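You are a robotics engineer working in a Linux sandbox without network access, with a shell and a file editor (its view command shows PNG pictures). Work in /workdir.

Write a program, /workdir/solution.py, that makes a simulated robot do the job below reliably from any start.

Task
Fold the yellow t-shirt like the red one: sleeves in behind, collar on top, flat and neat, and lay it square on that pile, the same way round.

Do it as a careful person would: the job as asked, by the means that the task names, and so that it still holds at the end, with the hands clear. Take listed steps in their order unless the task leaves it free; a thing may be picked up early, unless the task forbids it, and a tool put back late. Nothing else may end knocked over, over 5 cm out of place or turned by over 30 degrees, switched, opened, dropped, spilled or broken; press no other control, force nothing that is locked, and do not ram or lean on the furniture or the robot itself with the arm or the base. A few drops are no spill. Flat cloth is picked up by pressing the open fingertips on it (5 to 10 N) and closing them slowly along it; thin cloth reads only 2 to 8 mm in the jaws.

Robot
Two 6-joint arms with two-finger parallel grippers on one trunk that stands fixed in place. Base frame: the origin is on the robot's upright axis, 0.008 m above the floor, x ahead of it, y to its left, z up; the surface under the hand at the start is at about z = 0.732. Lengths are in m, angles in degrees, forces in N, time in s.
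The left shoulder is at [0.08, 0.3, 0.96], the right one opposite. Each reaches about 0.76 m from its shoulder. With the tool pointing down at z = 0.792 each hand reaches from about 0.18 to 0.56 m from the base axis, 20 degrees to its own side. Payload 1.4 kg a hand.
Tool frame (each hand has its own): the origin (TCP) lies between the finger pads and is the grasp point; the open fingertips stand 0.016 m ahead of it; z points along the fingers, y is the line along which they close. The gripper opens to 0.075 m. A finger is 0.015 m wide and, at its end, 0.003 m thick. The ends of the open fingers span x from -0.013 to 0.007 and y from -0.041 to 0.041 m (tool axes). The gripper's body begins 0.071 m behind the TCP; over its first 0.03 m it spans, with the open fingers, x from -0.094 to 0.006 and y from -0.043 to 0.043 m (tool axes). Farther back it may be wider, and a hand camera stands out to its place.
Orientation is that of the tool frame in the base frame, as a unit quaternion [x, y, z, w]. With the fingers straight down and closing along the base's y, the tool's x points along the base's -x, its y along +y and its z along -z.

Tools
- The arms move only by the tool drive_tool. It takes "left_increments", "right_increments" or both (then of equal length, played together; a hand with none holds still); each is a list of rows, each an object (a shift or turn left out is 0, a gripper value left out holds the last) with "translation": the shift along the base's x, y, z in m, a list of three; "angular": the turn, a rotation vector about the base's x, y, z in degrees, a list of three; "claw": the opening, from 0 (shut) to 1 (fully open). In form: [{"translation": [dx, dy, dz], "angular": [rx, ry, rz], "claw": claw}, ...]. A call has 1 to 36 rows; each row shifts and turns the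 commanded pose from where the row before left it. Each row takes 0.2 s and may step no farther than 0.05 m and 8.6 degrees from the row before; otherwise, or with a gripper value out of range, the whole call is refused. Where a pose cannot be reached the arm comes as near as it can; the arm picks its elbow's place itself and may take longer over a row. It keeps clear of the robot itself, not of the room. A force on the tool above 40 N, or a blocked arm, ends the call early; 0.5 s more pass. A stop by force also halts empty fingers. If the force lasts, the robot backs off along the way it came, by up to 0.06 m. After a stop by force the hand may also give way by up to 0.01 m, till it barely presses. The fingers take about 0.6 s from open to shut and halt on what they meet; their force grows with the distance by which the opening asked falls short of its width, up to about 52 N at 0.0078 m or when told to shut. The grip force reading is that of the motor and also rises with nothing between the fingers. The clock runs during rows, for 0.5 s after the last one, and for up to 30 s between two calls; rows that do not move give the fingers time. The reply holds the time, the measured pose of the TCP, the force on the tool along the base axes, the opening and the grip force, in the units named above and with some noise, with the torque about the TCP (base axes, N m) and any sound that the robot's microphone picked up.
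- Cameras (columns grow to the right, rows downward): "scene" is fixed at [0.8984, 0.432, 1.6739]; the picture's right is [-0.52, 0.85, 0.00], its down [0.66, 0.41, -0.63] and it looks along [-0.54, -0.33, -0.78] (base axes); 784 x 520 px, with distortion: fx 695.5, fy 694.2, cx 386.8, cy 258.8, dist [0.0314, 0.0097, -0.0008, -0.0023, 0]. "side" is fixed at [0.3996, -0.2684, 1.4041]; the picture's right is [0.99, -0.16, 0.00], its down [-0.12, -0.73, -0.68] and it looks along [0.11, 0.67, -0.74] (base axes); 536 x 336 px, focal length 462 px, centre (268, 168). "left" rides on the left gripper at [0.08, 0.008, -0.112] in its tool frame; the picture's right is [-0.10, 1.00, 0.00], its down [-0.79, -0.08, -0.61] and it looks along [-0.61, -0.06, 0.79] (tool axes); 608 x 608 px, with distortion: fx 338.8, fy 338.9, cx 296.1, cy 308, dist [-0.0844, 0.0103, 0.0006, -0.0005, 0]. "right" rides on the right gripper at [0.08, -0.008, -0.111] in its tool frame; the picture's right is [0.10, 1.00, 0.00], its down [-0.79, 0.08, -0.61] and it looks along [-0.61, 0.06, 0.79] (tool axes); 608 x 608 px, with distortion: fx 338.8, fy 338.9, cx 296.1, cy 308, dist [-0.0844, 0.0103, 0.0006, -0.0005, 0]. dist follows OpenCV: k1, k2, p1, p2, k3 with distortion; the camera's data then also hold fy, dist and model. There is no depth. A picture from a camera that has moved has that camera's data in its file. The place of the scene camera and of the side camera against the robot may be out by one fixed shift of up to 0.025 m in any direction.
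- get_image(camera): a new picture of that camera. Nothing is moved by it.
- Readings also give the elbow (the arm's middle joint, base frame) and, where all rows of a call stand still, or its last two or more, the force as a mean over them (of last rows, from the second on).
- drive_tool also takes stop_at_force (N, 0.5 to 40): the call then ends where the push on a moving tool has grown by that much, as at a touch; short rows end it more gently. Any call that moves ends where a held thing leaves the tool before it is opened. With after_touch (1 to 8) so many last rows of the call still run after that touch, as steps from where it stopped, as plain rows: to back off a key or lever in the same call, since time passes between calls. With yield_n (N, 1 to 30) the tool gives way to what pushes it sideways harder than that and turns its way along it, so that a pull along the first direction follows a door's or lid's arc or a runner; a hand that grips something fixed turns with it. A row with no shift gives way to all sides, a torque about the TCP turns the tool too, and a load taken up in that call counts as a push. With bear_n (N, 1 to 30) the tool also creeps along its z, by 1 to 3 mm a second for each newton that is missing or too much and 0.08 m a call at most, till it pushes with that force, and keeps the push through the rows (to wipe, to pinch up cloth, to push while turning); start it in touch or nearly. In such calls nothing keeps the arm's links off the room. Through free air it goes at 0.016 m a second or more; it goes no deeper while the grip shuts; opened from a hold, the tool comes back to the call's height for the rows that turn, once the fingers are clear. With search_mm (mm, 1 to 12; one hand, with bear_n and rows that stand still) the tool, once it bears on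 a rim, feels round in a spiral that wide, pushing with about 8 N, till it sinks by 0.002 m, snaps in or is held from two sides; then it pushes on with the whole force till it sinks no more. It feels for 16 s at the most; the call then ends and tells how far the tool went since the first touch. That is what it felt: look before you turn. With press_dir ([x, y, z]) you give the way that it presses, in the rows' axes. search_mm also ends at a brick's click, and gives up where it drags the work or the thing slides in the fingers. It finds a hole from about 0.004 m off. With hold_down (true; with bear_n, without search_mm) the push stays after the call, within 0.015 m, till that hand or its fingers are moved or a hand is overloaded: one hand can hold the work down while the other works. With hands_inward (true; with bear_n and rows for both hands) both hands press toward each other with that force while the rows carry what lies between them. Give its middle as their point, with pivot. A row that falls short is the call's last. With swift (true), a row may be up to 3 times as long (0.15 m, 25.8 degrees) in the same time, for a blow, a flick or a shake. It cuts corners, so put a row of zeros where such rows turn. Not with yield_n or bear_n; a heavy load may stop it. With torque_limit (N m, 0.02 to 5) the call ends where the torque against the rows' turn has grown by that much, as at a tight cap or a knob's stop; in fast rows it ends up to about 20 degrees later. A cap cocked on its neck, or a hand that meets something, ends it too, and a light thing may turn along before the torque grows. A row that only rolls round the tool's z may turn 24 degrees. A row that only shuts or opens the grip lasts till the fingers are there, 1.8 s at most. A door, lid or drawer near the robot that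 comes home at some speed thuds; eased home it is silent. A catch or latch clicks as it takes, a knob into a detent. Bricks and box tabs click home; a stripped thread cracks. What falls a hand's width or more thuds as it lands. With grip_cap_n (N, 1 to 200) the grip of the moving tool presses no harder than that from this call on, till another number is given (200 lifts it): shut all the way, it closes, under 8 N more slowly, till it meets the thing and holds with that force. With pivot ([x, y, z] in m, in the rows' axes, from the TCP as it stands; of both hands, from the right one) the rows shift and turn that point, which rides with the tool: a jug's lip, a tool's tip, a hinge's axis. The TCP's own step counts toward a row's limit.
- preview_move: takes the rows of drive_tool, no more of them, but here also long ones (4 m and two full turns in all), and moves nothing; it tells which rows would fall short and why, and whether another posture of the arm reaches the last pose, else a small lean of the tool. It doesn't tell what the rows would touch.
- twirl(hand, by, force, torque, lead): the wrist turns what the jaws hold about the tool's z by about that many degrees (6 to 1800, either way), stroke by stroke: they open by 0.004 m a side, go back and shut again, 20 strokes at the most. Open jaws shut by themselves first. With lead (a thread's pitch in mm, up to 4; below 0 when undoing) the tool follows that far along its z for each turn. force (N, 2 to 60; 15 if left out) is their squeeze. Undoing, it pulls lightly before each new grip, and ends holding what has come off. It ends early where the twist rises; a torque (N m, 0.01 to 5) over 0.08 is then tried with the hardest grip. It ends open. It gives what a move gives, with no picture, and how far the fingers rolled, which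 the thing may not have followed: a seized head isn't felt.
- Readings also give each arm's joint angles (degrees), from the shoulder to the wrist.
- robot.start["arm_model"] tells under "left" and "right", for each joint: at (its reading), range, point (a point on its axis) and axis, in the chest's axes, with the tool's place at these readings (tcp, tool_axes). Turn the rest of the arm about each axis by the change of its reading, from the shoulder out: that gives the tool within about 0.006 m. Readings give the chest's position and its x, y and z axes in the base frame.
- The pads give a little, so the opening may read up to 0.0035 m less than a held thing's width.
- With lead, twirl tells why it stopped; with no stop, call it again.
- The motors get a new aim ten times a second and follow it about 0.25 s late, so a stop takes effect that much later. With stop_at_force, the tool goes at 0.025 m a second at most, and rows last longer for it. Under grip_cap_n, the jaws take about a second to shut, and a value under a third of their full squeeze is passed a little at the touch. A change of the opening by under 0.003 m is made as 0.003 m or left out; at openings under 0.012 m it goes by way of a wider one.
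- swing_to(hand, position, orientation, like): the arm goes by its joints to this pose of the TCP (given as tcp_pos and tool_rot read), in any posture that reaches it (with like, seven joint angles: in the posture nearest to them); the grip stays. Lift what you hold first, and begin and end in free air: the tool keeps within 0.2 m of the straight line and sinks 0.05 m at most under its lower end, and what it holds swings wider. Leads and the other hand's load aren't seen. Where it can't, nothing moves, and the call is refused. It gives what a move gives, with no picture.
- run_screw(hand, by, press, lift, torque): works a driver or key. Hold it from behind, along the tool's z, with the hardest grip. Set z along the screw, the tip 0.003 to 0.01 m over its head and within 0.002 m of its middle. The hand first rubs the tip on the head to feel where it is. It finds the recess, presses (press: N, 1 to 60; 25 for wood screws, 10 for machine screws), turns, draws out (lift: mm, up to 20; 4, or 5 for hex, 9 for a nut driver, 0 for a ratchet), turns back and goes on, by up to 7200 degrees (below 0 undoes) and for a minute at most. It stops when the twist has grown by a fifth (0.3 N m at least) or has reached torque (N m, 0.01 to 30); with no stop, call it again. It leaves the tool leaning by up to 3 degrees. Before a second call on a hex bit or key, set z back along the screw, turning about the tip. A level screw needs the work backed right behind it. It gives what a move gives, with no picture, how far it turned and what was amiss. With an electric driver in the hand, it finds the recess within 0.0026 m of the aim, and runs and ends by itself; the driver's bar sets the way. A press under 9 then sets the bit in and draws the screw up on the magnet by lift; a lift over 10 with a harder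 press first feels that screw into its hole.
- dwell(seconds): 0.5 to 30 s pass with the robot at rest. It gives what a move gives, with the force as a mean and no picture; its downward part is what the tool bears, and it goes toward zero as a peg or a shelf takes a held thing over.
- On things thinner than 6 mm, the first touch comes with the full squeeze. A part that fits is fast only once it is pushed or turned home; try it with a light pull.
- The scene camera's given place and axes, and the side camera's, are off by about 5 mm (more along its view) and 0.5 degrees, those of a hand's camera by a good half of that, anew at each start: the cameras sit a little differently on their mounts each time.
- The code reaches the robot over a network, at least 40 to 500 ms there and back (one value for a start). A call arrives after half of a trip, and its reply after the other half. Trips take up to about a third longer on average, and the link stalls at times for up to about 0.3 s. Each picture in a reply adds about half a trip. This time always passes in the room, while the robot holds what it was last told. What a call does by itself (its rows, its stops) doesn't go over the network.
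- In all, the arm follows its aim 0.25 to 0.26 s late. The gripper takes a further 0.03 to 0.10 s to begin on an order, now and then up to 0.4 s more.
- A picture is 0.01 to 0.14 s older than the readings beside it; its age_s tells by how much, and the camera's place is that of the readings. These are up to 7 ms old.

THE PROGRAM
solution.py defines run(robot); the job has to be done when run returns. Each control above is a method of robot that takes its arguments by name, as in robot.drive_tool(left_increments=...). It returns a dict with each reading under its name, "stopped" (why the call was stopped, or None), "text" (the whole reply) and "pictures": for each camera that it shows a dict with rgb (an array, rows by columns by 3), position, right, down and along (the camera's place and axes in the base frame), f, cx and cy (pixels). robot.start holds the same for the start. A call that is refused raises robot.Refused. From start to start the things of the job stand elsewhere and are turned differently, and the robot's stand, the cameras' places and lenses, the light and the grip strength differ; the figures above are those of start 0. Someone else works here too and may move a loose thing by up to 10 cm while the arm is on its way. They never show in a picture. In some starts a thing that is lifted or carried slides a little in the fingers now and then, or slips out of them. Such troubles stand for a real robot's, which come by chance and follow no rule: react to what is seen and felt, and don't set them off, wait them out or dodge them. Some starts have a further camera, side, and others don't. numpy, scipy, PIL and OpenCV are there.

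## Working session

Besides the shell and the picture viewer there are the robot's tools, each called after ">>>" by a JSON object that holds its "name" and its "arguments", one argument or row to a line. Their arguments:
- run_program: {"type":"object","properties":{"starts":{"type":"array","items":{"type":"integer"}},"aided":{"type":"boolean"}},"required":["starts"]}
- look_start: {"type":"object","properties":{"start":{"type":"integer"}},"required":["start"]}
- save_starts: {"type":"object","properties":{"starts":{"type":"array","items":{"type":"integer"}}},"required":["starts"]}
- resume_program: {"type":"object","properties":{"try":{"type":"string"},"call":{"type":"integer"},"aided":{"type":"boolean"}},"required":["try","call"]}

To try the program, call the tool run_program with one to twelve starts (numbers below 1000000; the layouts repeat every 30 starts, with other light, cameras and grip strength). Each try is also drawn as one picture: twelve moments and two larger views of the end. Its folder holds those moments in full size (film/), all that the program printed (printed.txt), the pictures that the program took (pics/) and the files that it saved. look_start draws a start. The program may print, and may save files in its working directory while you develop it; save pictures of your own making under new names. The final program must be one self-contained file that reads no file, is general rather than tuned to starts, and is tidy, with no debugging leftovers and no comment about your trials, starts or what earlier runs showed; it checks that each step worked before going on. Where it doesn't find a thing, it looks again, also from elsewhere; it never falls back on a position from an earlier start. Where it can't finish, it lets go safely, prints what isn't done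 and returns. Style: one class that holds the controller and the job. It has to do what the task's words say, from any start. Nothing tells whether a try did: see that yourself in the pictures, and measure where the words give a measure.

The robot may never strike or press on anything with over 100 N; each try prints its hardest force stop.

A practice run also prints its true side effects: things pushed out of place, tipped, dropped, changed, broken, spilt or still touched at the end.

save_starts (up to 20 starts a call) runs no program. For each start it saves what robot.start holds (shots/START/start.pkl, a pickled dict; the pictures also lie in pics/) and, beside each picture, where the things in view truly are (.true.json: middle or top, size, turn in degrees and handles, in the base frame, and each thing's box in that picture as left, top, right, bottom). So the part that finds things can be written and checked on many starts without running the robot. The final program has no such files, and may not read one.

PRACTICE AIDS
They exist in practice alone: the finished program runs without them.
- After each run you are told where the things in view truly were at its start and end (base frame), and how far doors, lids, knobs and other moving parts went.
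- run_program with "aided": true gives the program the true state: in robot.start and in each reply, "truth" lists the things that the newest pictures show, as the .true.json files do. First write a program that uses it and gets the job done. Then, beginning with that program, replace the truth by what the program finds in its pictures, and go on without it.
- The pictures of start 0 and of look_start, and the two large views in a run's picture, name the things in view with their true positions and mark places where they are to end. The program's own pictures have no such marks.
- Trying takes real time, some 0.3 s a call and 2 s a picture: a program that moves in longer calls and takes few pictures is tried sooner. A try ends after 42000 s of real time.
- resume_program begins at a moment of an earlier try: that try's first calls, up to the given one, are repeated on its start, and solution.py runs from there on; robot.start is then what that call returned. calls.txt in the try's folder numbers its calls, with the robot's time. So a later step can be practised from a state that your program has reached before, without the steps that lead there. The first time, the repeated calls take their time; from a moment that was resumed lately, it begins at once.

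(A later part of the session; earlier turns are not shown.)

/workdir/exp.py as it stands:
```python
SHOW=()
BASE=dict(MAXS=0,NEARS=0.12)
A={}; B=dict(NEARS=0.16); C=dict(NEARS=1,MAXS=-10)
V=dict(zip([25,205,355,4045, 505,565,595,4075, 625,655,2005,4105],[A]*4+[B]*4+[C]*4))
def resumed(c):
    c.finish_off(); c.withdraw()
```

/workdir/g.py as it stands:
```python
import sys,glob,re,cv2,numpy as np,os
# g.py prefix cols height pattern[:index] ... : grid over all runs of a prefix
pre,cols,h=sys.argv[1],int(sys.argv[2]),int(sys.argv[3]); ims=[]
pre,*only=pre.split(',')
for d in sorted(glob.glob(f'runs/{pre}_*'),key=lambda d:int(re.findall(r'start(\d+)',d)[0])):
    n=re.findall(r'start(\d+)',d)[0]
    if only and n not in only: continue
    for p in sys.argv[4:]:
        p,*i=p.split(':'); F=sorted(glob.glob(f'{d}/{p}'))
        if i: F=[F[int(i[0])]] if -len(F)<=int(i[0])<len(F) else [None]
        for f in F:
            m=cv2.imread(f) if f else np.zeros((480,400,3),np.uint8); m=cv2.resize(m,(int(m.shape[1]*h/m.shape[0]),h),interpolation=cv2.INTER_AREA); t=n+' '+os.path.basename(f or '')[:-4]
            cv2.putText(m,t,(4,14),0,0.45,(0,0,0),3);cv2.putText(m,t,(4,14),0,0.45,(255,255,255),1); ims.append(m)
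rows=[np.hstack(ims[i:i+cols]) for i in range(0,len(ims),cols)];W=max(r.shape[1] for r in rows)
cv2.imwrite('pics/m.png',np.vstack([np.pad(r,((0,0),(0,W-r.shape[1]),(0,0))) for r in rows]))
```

>>> {"name": "run_program", "arguments": {
  "starts": [25,205,355,4045,505,565,595,4075,625,655,2005,4105],
  "aided": true
}}

```text
start 25: the program ran to its end; ended at 295 s after 156 calls; force stops 0; side effects: none; picture: runs/077_start25/film.png
truly, at the start (base frame, m): yellow t-shirt middle [0.625, -0.015, 0.737], its own corners (two of the hem, then the upper outer ends) [[0.371, -0.016, 0.737], [0.548, 0.228, 0.737], [0.842, 0.111, 0.738], [0.571, -0.261, 0.738]], the middle of its top edge [0.77, -0.121, 0.736], 100% lying open; folded red t-shirt middle [0.282, -0.273, 0.765], turned -134.0 degrees; folded white t-shirt middle [0.291, -0.273, 0.745], turned -137.0 degrees
truly, at the end (base frame, m): yellow t-shirt middle [0.271, -0.265, 0.786], its own corners (two of the hem, then the upper outer ends) [[0.359, -0.305, 0.785], [0.274, -0.368, 0.784], [0.323, -0.261, 0.789], [0.262, -0.288, 0.785]], the middle of its top edge [0.335, -0.342, 0.777], 29% lying open; folded red t-shirt middle [0.282, -0.271, 0.765], turned -134.0 degrees; folded white t-shirt middle [0.291, -0.273, 0.745], turned -137.0 degrees; lint roller middle [0.404, -0.639, 0.76], turned -138.0 degrees

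start 205: the program ran to its end; ended at 369 s after 178 calls; force stops 0; side effects: none; picture: runs/077_start205/film.png
truly, at the start (base frame, m): yellow t-shirt middle [0.625, -0.015, 0.733], its own corners (two of the hem, then the upper outer ends) [[0.371, -0.016, 0.733], [0.548, 0.227, 0.733], [0.842, 0.111, 0.734], [0.571, -0.261, 0.734]], the middle of its top edge [0.77, -0.121, 0.732], 100% lying open; folded red t-shirt middle [0.282, -0.273, 0.761], turned -134.0 degrees; folded white t-shirt middle [0.291, -0.273, 0.741], turned -137.0 degrees
truly, at the end (base frame, m): yellow t-shirt middle [0.278, -0.264, 0.783], its own corners (two of the hem, then the upper outer ends) [[0.367, -0.302, 0.779], [0.258, -0.375, 0.772], [0.312, -0.272, 0.782], [0.277, -0.306, 0.779]], the middle of its top edge [0.353, -0.331, 0.773], 28% lying open; folded red t-shirt middle [0.282, -0.271, 0.761], turned -134.0 degrees; folded white t-shirt middle [0.291, -0.273, 0.741], turned -137.0 degrees; lint roller middle [0.403, -0.639, 0.756], turned -138.0 degrees

start 355: the program ran to its end; ended at 304 s after 156 calls; force stops 0; side effects: none; picture: runs/077_start355/film.png
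truly, at the start (base frame, m): yellow t-shirt middle [0.625, -0.015, 0.736], its own corners (two of the hem, then the upper outer ends) [[0.371, -0.016, 0.736], [0.548, 0.227, 0.737], [0.842, 0.111, 0.737], [0.571, -0.261, 0.737]], the middle of its top edge [0.77, -0.121, 0.736], 100% lying open; folded red t-shirt middle [0.282, -0.273, 0.765], turned -134.0 degrees; folded white t-shirt middle [0.291, -0.273, 0.744], turned -137.0 degrees
truly, at the end (base frame, m): yellow t-shirt middle [0.273, -0.26, 0.787], its own corners (two of the hem, then the upper outer ends) [[0.364, -0.303, 0.78], [0.317, -0.27, 0.776], [0.308, -0.26, 0.791], [0.254, -0.274, 0.794]], the middle of its top edge [0.349, -0.332, 0.776], 29% lying open; folded red t-shirt middle [0.282, -0.272, 0.765], turned -134.0 degrees; folded white t-shirt middle [0.291, -0.273, 0.744], turned -137.0 degrees; lint roller middle [0.403, -0.639, 0.76], turned -138.0 degrees

start 4045: the program ran to its end; ended at 255 s after 145 calls; force stops 0; side effects: none; picture: runs/077_start4045/film.png
truly, at the start (base frame, m): yellow t-shirt middle [0.625, -0.015, 0.735], its own corners (two of the hem, then the upper outer ends) [[0.371, -0.016, 0.735], [0.548, 0.227, 0.736], [0.842, 0.111, 0.736], [0.571, -0.261, 0.736]], the middle of its top edge [0.77, -0.121, 0.735], 100% lying open; folded red t-shirt middle [0.282, -0.273, 0.764], turned -134.0 degrees; folded white t-shirt middle [0.291, -0.273, 0.743], turned -137.0 degrees
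truly, at the end (base frame, m): yellow t-shirt middle [0.278, -0.268, 0.785], its own corners (two of the hem, then the upper outer ends) [[0.375, -0.305, 0.783], [0.251, -0.393, 0.773], [0.326, -0.267, 0.787], [0.269, -0.314, 0.785]], the middle of its top edge [0.352, -0.332, 0.778], 29% lying open; folded red t-shirt middle [0.282, -0.272, 0.764], turned -134.0 degrees; folded white t-shirt middle [0.291, -0.273, 0.743], turned -137.0 degrees; lint roller middle [0.403, -0.639, 0.759], turned -138.0 degrees

start 505: the program ran to its end; ended at 249 s after 145 calls; force stops 0; side effects: none; picture: runs/077_start505/film.png
truly, at the start (base frame, m): yellow t-shirt middle [0.625, -0.015, 0.733], its own corners (two of the hem, then the upper outer ends) [[0.371, -0.016, 0.733], [0.548, 0.227, 0.734], [0.842, 0.111, 0.734], [0.571, -0.261, 0.734]], the middle of its top edge [0.77, -0.121, 0.733], 100% lying open; folded red t-shirt middle [0.282, -0.273, 0.762], turned -134.0 degrees; folded white t-shirt middle [0.291, -0.273, 0.741], turned -137.0 degrees
truly, at the end (base frame, m): yellow t-shirt middle [0.279, -0.271, 0.784], its own corners (two of the hem, then the upper outer ends) [[0.357, -0.311, 0.78], [0.299, -0.364, 0.773], [0.329, -0.259, 0.786], [0.267, -0.306, 0.786]], the middle of its top edge [0.352, -0.343, 0.772], 27% lying open; folded red t-shirt middle [0.282, -0.272, 0.762], turned -134.0 degrees; folded white t-shirt middle [0.291, -0.273, 0.741], turned -137.0 degrees; lint roller middle [0.403, -0.639, 0.757], turned -138.0 degrees

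start 565: the program ran to its end; ended at 254 s after 145 calls; force stops 0; side effects: none; picture: runs/077_start565/film.png
truly, at the start (base frame, m): yellow t-shirt middle [0.625, -0.015, 0.738], its own corners (two of the hem, then the upper outer ends) [[0.371, -0.016, 0.738], [0.548, 0.227, 0.738], [0.842, 0.111, 0.739], [0.571, -0.261, 0.739]], the middle of its top edge [0.77, -0.121, 0.738], 100% lying open; folded red t-shirt middle [0.282, -0.273, 0.766], turned -134.0 degrees; folded white t-shirt middle [0.291, -0.273, 0.746], turned -137.0 degrees
truly, at the end (base frame, m): yellow t-shirt middle [0.283, -0.269, 0.788], its own corners (two of the hem, then the upper outer ends) [[0.369, -0.318, 0.781], [0.282, -0.372, 0.778], [0.329, -0.269, 0.79], [0.267, -0.314, 0.791]], the middle of its top edge [0.356, -0.336, 0.779], 27% lying open; folded red t-shirt middle [0.282, -0.272, 0.766], turned -134.0 degrees; folded white t-shirt middle [0.291, -0.273, 0.746], turned -137.0 degrees; lint roller middle [0.403, -0.639, 0.762], turned -138.0 degrees

start 595: the program ran to its end; ended at 252 s after 145 calls; force stops 0; side effects: none; picture: runs/077_start595/film.png
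truly, at the start (base frame, m): yellow t-shirt middle [0.625, -0.015, 0.737], its own corners (two of the hem, then the upper outer ends) [[0.371, -0.016, 0.736], [0.548, 0.227, 0.737], [0.842, 0.111, 0.738], [0.571, -0.261, 0.738]], the middle of its top edge [0.77, -0.121, 0.736], 100% lying open; folded red t-shirt middle [0.282, -0.273, 0.765], turned -134.0 degrees; folded white t-shirt middle [0.291, -0.273, 0.744], turned -137.0 degrees
truly, at the end (base frame, m): yellow t-shirt middle [0.275, -0.275, 0.784], its own corners (two of the hem, then the upper outer ends) [[0.385, -0.302, 0.785], [0.26, -0.397, 0.736], [0.306, -0.271, 0.784], [0.264, -0.306, 0.78]], the middle of its top edge [0.342, -0.342, 0.783], 31% lying open; folded red t-shirt middle [0.282, -0.272, 0.765], turned -134.0 degrees; folded white t-shirt middle [0.291, -0.273, 0.744], turned -137.0 degrees; lint roller middle [0.403, -0.639, 0.76], turned -138.0 degrees
Not done: the shirt doesn't lie neatly folded on the pile (the shirt on the pile hasn't the size of the others).

start 4075: the program ran to its end; ended at 257 s after 145 calls; force stops 0; side effects: none; picture: runs/077_start4075/film.png
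truly, at the start (base frame, m): yellow t-shirt middle [0.625, -0.015, 0.734], its own corners (two of the hem, then the upper outer ends) [[0.371, -0.016, 0.734], [0.548, 0.227, 0.735], [0.842, 0.111, 0.735], [0.571, -0.261, 0.735]], the middle of its top edge [0.77, -0.121, 0.734], 100% lying open; folded red t-shirt middle [0.282, -0.273, 0.763], turned -134.0 degrees; folded white t-shirt middle [0.291, -0.273, 0.742], turned -137.0 degrees
truly, at the end (base frame, m): yellow t-shirt middle [0.279, -0.267, 0.785], its own corners (two of the hem, then the upper outer ends) [[0.364, -0.312, 0.782], [0.307, -0.353, 0.785], [0.312, -0.269, 0.785], [0.266, -0.292, 0.779]], the middle of its top edge [0.348, -0.335, 0.779], 27% lying open; folded red t-shirt middle [0.282, -0.272, 0.763], turned -134.0 degrees; folded white t-shirt middle [0.291, -0.273, 0.742], turned -137.0 degrees; lint roller middle [0.403, -0.639, 0.758], turned -138.0 degrees

start 625: the program ran to its end; ended at 260 s after 145 calls; force stops 0; side effects: none; picture: runs/077_start625/film.png
truly, at the start (base frame, m): yellow t-shirt middle [0.625, -0.015, 0.737], its own corners (two of the hem, then the upper outer ends) [[0.371, -0.016, 0.736], [0.548, 0.227, 0.737], [0.842, 0.111, 0.737], [0.571, -0.261, 0.737]], the middle of its top edge [0.77, -0.121, 0.736], 100% lying open; folded red t-shirt middle [0.282, -0.273, 0.765], turned -134.0 degrees; folded white t-shirt middle [0.291, -0.273, 0.744], turned -137.0 degrees
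truly, at the end (base frame, m): yellow t-shirt middle [0.28, -0.262, 0.788], its own corners (two of the hem, then the upper outer ends) [[0.357, -0.309, 0.78], [0.281, -0.347, 0.776], [0.33, -0.262, 0.791], [0.27, -0.313, 0.79]], the middle of its top edge [0.35, -0.336, 0.777], 28% lying open; folded red t-shirt middle [0.282, -0.272, 0.765], turned -134.0 degrees; folded white t-shirt middle [0.291, -0.273, 0.744], turned -137.0 degrees; lint roller middle [0.403, -0.639, 0.76], turned -138.0 degrees

start 655: the program ran to its end; ended at 298 s after 145 calls; force stops 0; side effects: none; picture: runs/077_start655/film.png
truly, at the start (base frame, m): yellow t-shirt middle [0.625, -0.015, 0.734], its own corners (two of the hem, then the upper outer ends) [[0.371, -0.016, 0.734], [0.548, 0.228, 0.735], [0.842, 0.111, 0.735], [0.571, -0.261, 0.735]], the middle of its top edge [0.77, -0.121, 0.734], 100% lying open; folded red t-shirt middle [0.282, -0.273, 0.763], turned -134.0 degrees; folded white t-shirt middle [0.291, -0.273, 0.742], turned -137.0 degrees
truly, at the end (base frame, m): yellow t-shirt middle [0.279, -0.272, 0.786], its own corners (two of the hem, then the upper outer ends) [[0.365, -0.3, 0.783], [0.302, -0.371, 0.782], [0.319, -0.282, 0.786], [0.277, -0.304, 0.779]], the middle of its top edge [0.35, -0.337, 0.776], 27% lying open; folded red t-shirt middle [0.282, -0.272, 0.763], turned -134.0 degrees; folded white t-shirt middle [0.291, -0.273, 0.742], turned -137.0 degrees; lint roller middle [0.404, -0.639, 0.758], turned -138.0 degrees

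start 2005: the program ran to its end; ended at 273 s after 145 calls; force stops 0; side effects: none; picture: runs/077_start2005/film.png
truly, at the start (base frame, m): yellow t-shirt middle [0.625, -0.015, 0.734], its own corners (two of the hem, then the upper outer ends) [[0.371, -0.016, 0.734], [0.548, 0.227, 0.734], [0.842, 0.111, 0.735], [0.571, -0.261, 0.735]], the middle of its top edge [0.77, -0.121, 0.733], 100% lying open; folded red t-shirt middle [0.282, -0.273, 0.762], turned -134.0 degrees; folded white t-shirt middle [0.291, -0.273, 0.742], turned -137.0 degrees
truly, at the end (base frame, m): yellow t-shirt middle [0.278, -0.27, 0.784], its own corners (two of the hem, then the upper outer ends) [[0.363, -0.316, 0.785], [0.241, -0.379, 0.773], [0.321, -0.275, 0.786], [0.272, -0.314, 0.78]], the middle of its top edge [0.347, -0.342, 0.778], 28% lying open; folded red t-shirt middle [0.282, -0.272, 0.762], turned -134.0 degrees; folded white t-shirt middle [0.291, -0.273, 0.742], turned -137.0 degrees; lint roller middle [0.403, -0.639, 0.757], turned -138.0 degrees

start 4105: the program ran to its end; ended at 255 s after 145 calls; force stops 0; side effects: none; picture: runs/077_start4105/film.png
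truly, at the start (base frame, m): yellow t-shirt middle [0.625, -0.015, 0.734], its own corners (two of the hem, then the upper outer ends) [[0.371, -0.016, 0.733], [0.548, 0.227, 0.734], [0.842, 0.111, 0.735], [0.571, -0.261, 0.735]], the middle of its top edge [0.77, -0.121, 0.733], 100% lying open; folded red t-shirt middle [0.282, -0.273, 0.762], turned -134.0 degrees; folded white t-shirt middle [0.291, -0.273, 0.741], turned -137.0 degrees
truly, at the end (base frame, m): yellow t-shirt middle [0.278, -0.268, 0.784], its own corners (two of the hem, then the upper outer ends) [[0.38, -0.292, 0.783], [0.268, -0.391, 0.77], [0.324, -0.265, 0.783], [0.272, -0.299, 0.777]], the middle of its top edge [0.338, -0.341, 0.781], 29% lying open; folded red t-shirt middle [0.282, -0.272, 0.762], turned -134.0 degrees; folded white t-shirt middle [0.291, -0.273, 0.741], turned -137.0 degrees; lint roller middle [0.403, -0.639, 0.757], turned -138.0 degrees
Not done: the shirt doesn't lie neatly folded on the pile (the shirt on the pile hasn't the size of the others).
```

```bash
cd /workdir && python3 cuff.py 077 | cut -c1-140;  python3 g.py 077 6 270 'T*end*:-1'; cp final_073.py solution.py
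```

```text
2005 cuff [ 30 -35] from side 56 hemL [67 45] -10 28 64 0.0084 13.9 slip 11 hem [ -51 -100] w 181 [ 4 -4] -1 [195 188]  0.077
t205 cuff [ 25 -20] from side 71 hemL [82 23] 20 28 56 0.0086 21.8 slip 7 hem [-35 -99] w 182 [ 2 -5] 7 [202 195]  0.078
rt25 cuff [ 24 -46] from side 44 hemL [85 23] 20 28 56 0.009 16.6 slip 11 hem [-19 -63] w 180 [10 -5] 5 [195 187]  0.074
t355 cuff [ 13 -33] from side 61 hemL [78 33] 20 28 56 0.0075 49.8 slip 4 hem [-68  15] w 188 [0 3] 6 [200 182]  0.077
4045 cuff [ 30 -36] from side 55 hemL [84 19] 20 28 52 0.0081 53.4 slip 2 hem [ -32 -113] w 181 [ 1 -5] 2 [197 200]  0.078
4075 cuff [ 20 -29] from side 61 hemL [68 24] 5 28 60 0.0079 50.6 slip 14 hem [-16 -42] w 180 [2 4] -0 [195 185]  0.076
4105 cuff [ 24 -40] from side 52 hemL [91 56] -10 28 64 0.009 25.1 slip 8 hem [-14 -85] w 184 [1 0] 2 [191 205]  0.074
t505 cuff [ 21 -45] from side 47 hemL [81 22] 5 28 60 0.009 19.0 slip 5 hem [-24 -53] w 184 [ 6 -3] -1 [199 182]  0.077
t565 cuff [ 30 -37] from side 51 hemL [83 20] 5 28 60 0.0088 19.1 slip 5 hem [-31 -77] w 177 [6 4] -1 [196 182]  0.073
t595 cuff [ 16 -29] from side 65 hemL [93 37] 5 28 60 0.0088 20.1 slip 12 hem [-19 -97] w 188 [ 5 -4] 1 [191 207]  0.074
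t625 cuff [ 32 -42] from side 47 hemL [60 28] -10 28 64 0.0084 50.5 slip 2 hem [-44 -56] w 178 [-2  4] -2 [205 180]  0.073
t655 cuff [ 29 -31] from side 61 hemL [74 10] -10 28 64 0.0089 17.4 slip 15 hem [-13 -58] w 185 [ 2 -2] 4 [191 196]  0.081
```

View /workdir/pics/m.png

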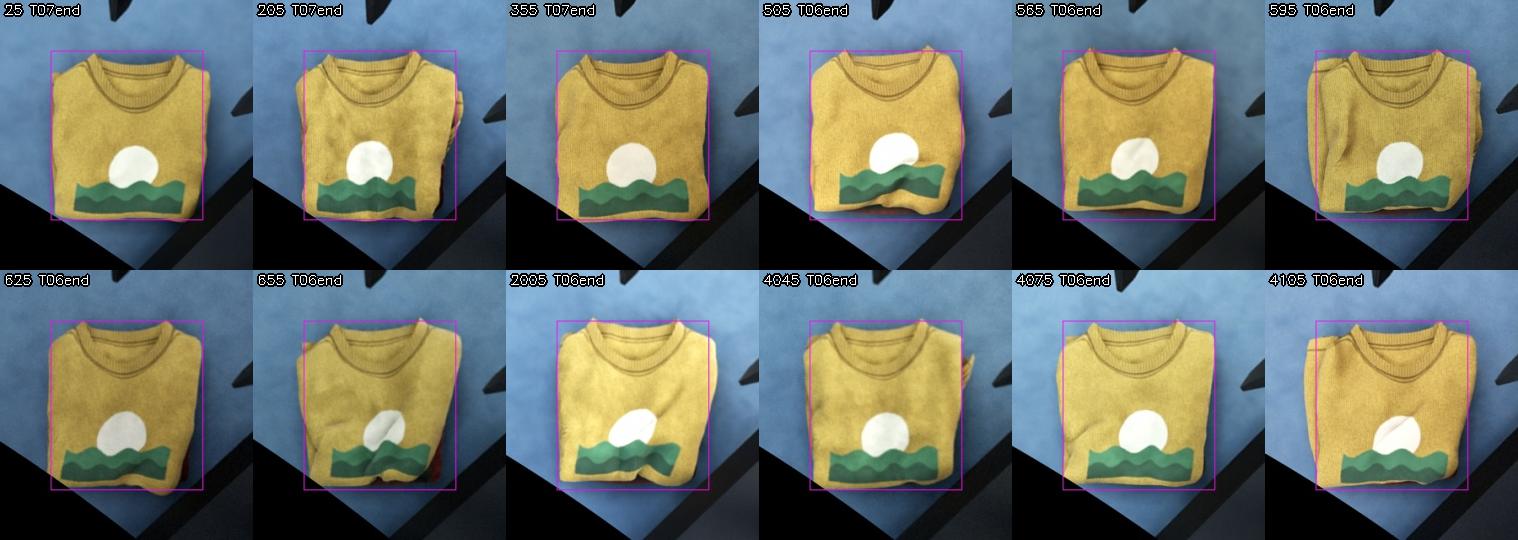

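```bash
cd /workdir && grep -n "MAXS\|NEARS" -r src/ exp.py; cat final.py; ls; sed -n '/def plan_scoop/,/^    def /p' src/b_3job.py
```

```text
src/b_3job.py:197:                 if skew <= MAXS or np.linalg.norm(shoulder + [0.18 * np.sin(np.radians(skew)), 0]) > NEARS]
exp.py:2:BASE=dict(MAXS=0,NEARS=0.12)
exp.py:3:A={}; B=dict(NEARS=0.16); C=dict(NEARS=1,MAXS=-10)
import glob,re,ast
s=''.join(open(f).read() for f in ['src/a_head.py']+sorted(glob.glob('src/b_*.py')))
s=re.sub(r'(?m)^\s*self\.(note|seen|top)\(.*\n','',s)
s=re.sub(r'([^\n])\n(    # -----)',r'\1\n\n\2',s).rstrip()+'\n'
open('solution.py','w').write(s)
t=ast.parse(s)
loads={n.id for n in ast.walk(t) if isinstance(n,ast.Name) and isinstance(n.ctx,ast.Load)}
attrs={n.attr for n in ast.walk(t) if isinstance(n,ast.Attribute) and isinstance(n.ctx,ast.Load)}
for n in t.body:
    names=[a.asname or a.name for a in n.names] if isinstance(n,(ast.Import,ast.ImportFrom)) else [x.id for x in ast.walk(n) if isinstance(x,ast.Name) and isinstance(x.ctx,ast.Store)] if isinstance(n,ast.Assign) else [getattr(n,'name','run')]
    for x in names:
        if x not in loads and x!='run': print('unused global',x)
for f in ast.walk(t):
    if isinstance(f,ast.FunctionDef):
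        if f.name not in loads|attrs|{'run','__init__'}: print('unused function',f.name)
        st={x.id for x in ast.walk(f) if isinstance(x,ast.Name) and isinstance(x.ctx,ast.Store)}|{a.arg for a in f.args.args}
        ld={x.id for x in ast.walk(f) if isinstance(x,ast.Name) and isinstance(x.ctx,ast.Load)}
        if st-ld-{'_'}: print('unused local',f.name,st-ld-{'_'})
    if isinstance(f,ast.Call) and getattr(f.func,'id','')=='Record':
        for k in f.keywords:
            if k.arg not in attrs: print('unused field',k.arg)
defs={f.name for f in ast.walk(t) if isinstance(f,ast.FunctionDef)}|{n.attr for n in ast.walk(t) if isinstance(n,ast.Attribute) and isinstance(n.ctx,ast.Store)}
print('undefined',{n.attr for n in ast.walk(t) if isinstance(n,ast.Attribute) and getattr(n.value,'id','')=='self'}-defs)
for i,l in enumerate(s.split('\n'),1):
    if len(l)>120 or l!=l.rstrip(): print(i,len(l),l)
print(s.count('\n'),'lines')
an.py
apex.py
cal.py
cal2.py
cal3.py
cal4.py
cal5.py
cal6.py
calls.py
conv.py
cuff.py
e.py
e1.py
ed.py
ev.py
exp.py
exp_027.py
exp_miss.py
exp_step.py
fin.py
final.py
final_039.py
final_041.py
final_067.py
final_070.py
final_073.py
free1.pkl
free10.pkl
free14.pkl
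free44.pkl
free9.pkl
g.py
kin.py
last.py
lean.py
lib.py
mk.sh
mont.py
neck.py
off.py
ortho.py
pics
runs
s.py
shots
sn.py
solution.py
src
src_027
src_035
src_038
src_041
src_056
src_067
src_070
src_073
src_v1
start0
state
t1.py
t10.py
t11.py
t12.py
t13.py
t14.py
t15.py
t16.py
t17.py
t18.py
t19.py
t2.py
t20.py
t21.py
t22.py
t23.py
t24.py
t25.py
t26.py
t27.py
t28.py
t29.py
t3.py
t30.py
t31.py
t4.py
t5.py
t6.py
t7.py
t8.py
t9.py
tab.py
tab2.py
tab3.py
    def plan_scoop(self, packet):
        """Where the right hand takes the packet's side, and at which skew, so that it can also lay it down."""
        u, v = local(packet, self.rim(self.cloth))
        sides = v[np.abs(u - GRIP_AHEAD) < 0.04]
        out = -sides.min() - GRIP_DEPTH
        hold = spot(packet, GRIP_AHEAD, -out, 0.01)
        # The packet falls back a little as it is swung round to the left.
        landing = spot(self.pile, *LANDING + [GRIP_AHEAD + 0.00013 * wrap(self.pile.yaw - packet.yaw), out, 0])
        # While the packet hangs over the pile's right edge, a skew brings the wrist toward the shoulder.
        shoulder = local(self.pile, self.arms["right"].point[0]) - [GRIP_AHEAD, -self.pile.size[1] / 2]
        skews = [skew for skew in range(-15, 66, 5)
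                 if skew <= MAXS or np.linalg.norm(shoulder + [0.18 * np.sin(np.radians(skew)), 0]) > NEARS]
        plans = [Record(skew=skew, out=out, hang=sides.max() + out, landing=landing,
                        dip=self.least_dip(hold, packet.yaw, skew, 1, range(28, 60, 4)),
                        last_dip=self.least_dip(landing, self.pile.yaw, skew, -1, range(20, 80, 4)))
                 for skew in skews]
        plan = min(plans, key=lambda it: 0.35 * abs(it.skew - 20) + it.dip + 0.3 * it.last_dip)
        if plan.dip + plan.last_dip == np.inf:
            raise RuntimeError("the folded shirt or the pile is out of reach")
        self.note("CARRY", plan.skew, plan.dip, plan.last_dip)
        return plan

    def scoop(self, place):
```

```bash
cd /workdir && sed -i 's/skew <= MAXS/skew <= 0/; s/> NEARS\]/> 0.12]/' src/b_3job.py && python3 final.py && cp solution.py final_078.py && rm -rf src_078 && cp -r src src_078 && diff final_073.py final_078.py
```

```text
unused field yellow
undefined set()
1154 lines
789,790c789,790
<     def pat(self, packet, goal, press):
<         """Pats the shirt on the pile with the right hand's fingertips, stroking it toward the frame goal."""
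---
>     def stroke(self, packet, strokes, press, spread=0.0):
>         """Makes strokes, (start, way), on the shirt on the pile with the right hand's fingertips, which may spread."""
792,800c792,796
<         axes, path = attitude(packet.yaw, -22 if by_shoulder else 0), []
<         strokes = [(spot(packet, *at, PILE_TOP), spot(goal, *at) - spot(packet, *at))
<                    for at in product((0.054, -0.008, -0.07), (0.045, -0.045))]
<         # Pushed cloth buckles, so the strokes that pull go first.
<         for start, way in sorted(strokes, key=lambda stroke: (packet.origin - stroke[0]) @ stroke[1]):
<             end = start + way * min(2, LONGEST_STROKE / (np.linalg.norm(way) + 1e-9))
<             path += [self.reach("right", at + z * UP, axes, 0.05, push, rows) for at, z, push, rows in (
<                 (start, 0.085, 0, 2), (start, 0.062, 0, 1), (start, 0.007, press, 4), (end, 0.007, press, 2),
<                 (end, 0.007, press, 2), (end, 0.085, 0, 4))]
---
>         axes = attitude(packet.yaw, -22 if by_shoulder else 0)
>         stages = ((0, 0.085, 0, 2), (0, 0.062, 0, 1), (0, 0.007, press, 4), (1, 0.007, press, 2), (1, 0.007, press, 2),
>                   (1, 0.085, 0, 4))
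>         path = [self.reach("right", start + share * way + (PILE_TOP + z) * UP, axes, 0.05 + share * spread, push, rows)
>                 for (start, way), (share, z, push, rows) in product(strokes, stages)]
803a800,813
>     def pat(self, packet, goal, press):
>         """Pats the shirt on the pile all over, stroking it toward the frame goal."""
>         strokes = []
>         for at in product((0.054, -0.008, -0.07), (0.045, -0.045)):
>             way = spot(goal, *at) - spot(packet, *at)
>             strokes.append((spot(packet, *at), way * min(2, LONGEST_STROKE / (np.linalg.norm(way) + 1e-9))))
>         # Pushed cloth buckles, so the strokes that pull go first.
>         self.stroke(packet, sorted(strokes, key=lambda stroke: (packet.origin - stroke[0]) @ stroke[1]), press)
> 
>     def smooth(self, packet):
>         """Spreads out the crease that the grip leaves along the left side of the shirt on the pile."""
>         strokes = [(spot(packet, u, packet.size[1] / 2 - 0.048), 0.009 * packet.axes[1]) for u in (0.03, -0.015)]
>         self.stroke(packet, strokes, 3.5, spread=0.018)
> 
1059c1069
<             goal.tip -= high * np.array([0.014 + 0.08 * max(ahead, 0), 0.06 * min(left, 0), 0]) @ pile.axes
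---
>             goal.tip -= high * np.array([0.014 + 0.08 * ahead, 0.06 * min(left, 0), 0]) @ pile.axes
1108a1119,1120
>             if not attempt:
>                 self.smooth(packet)
```

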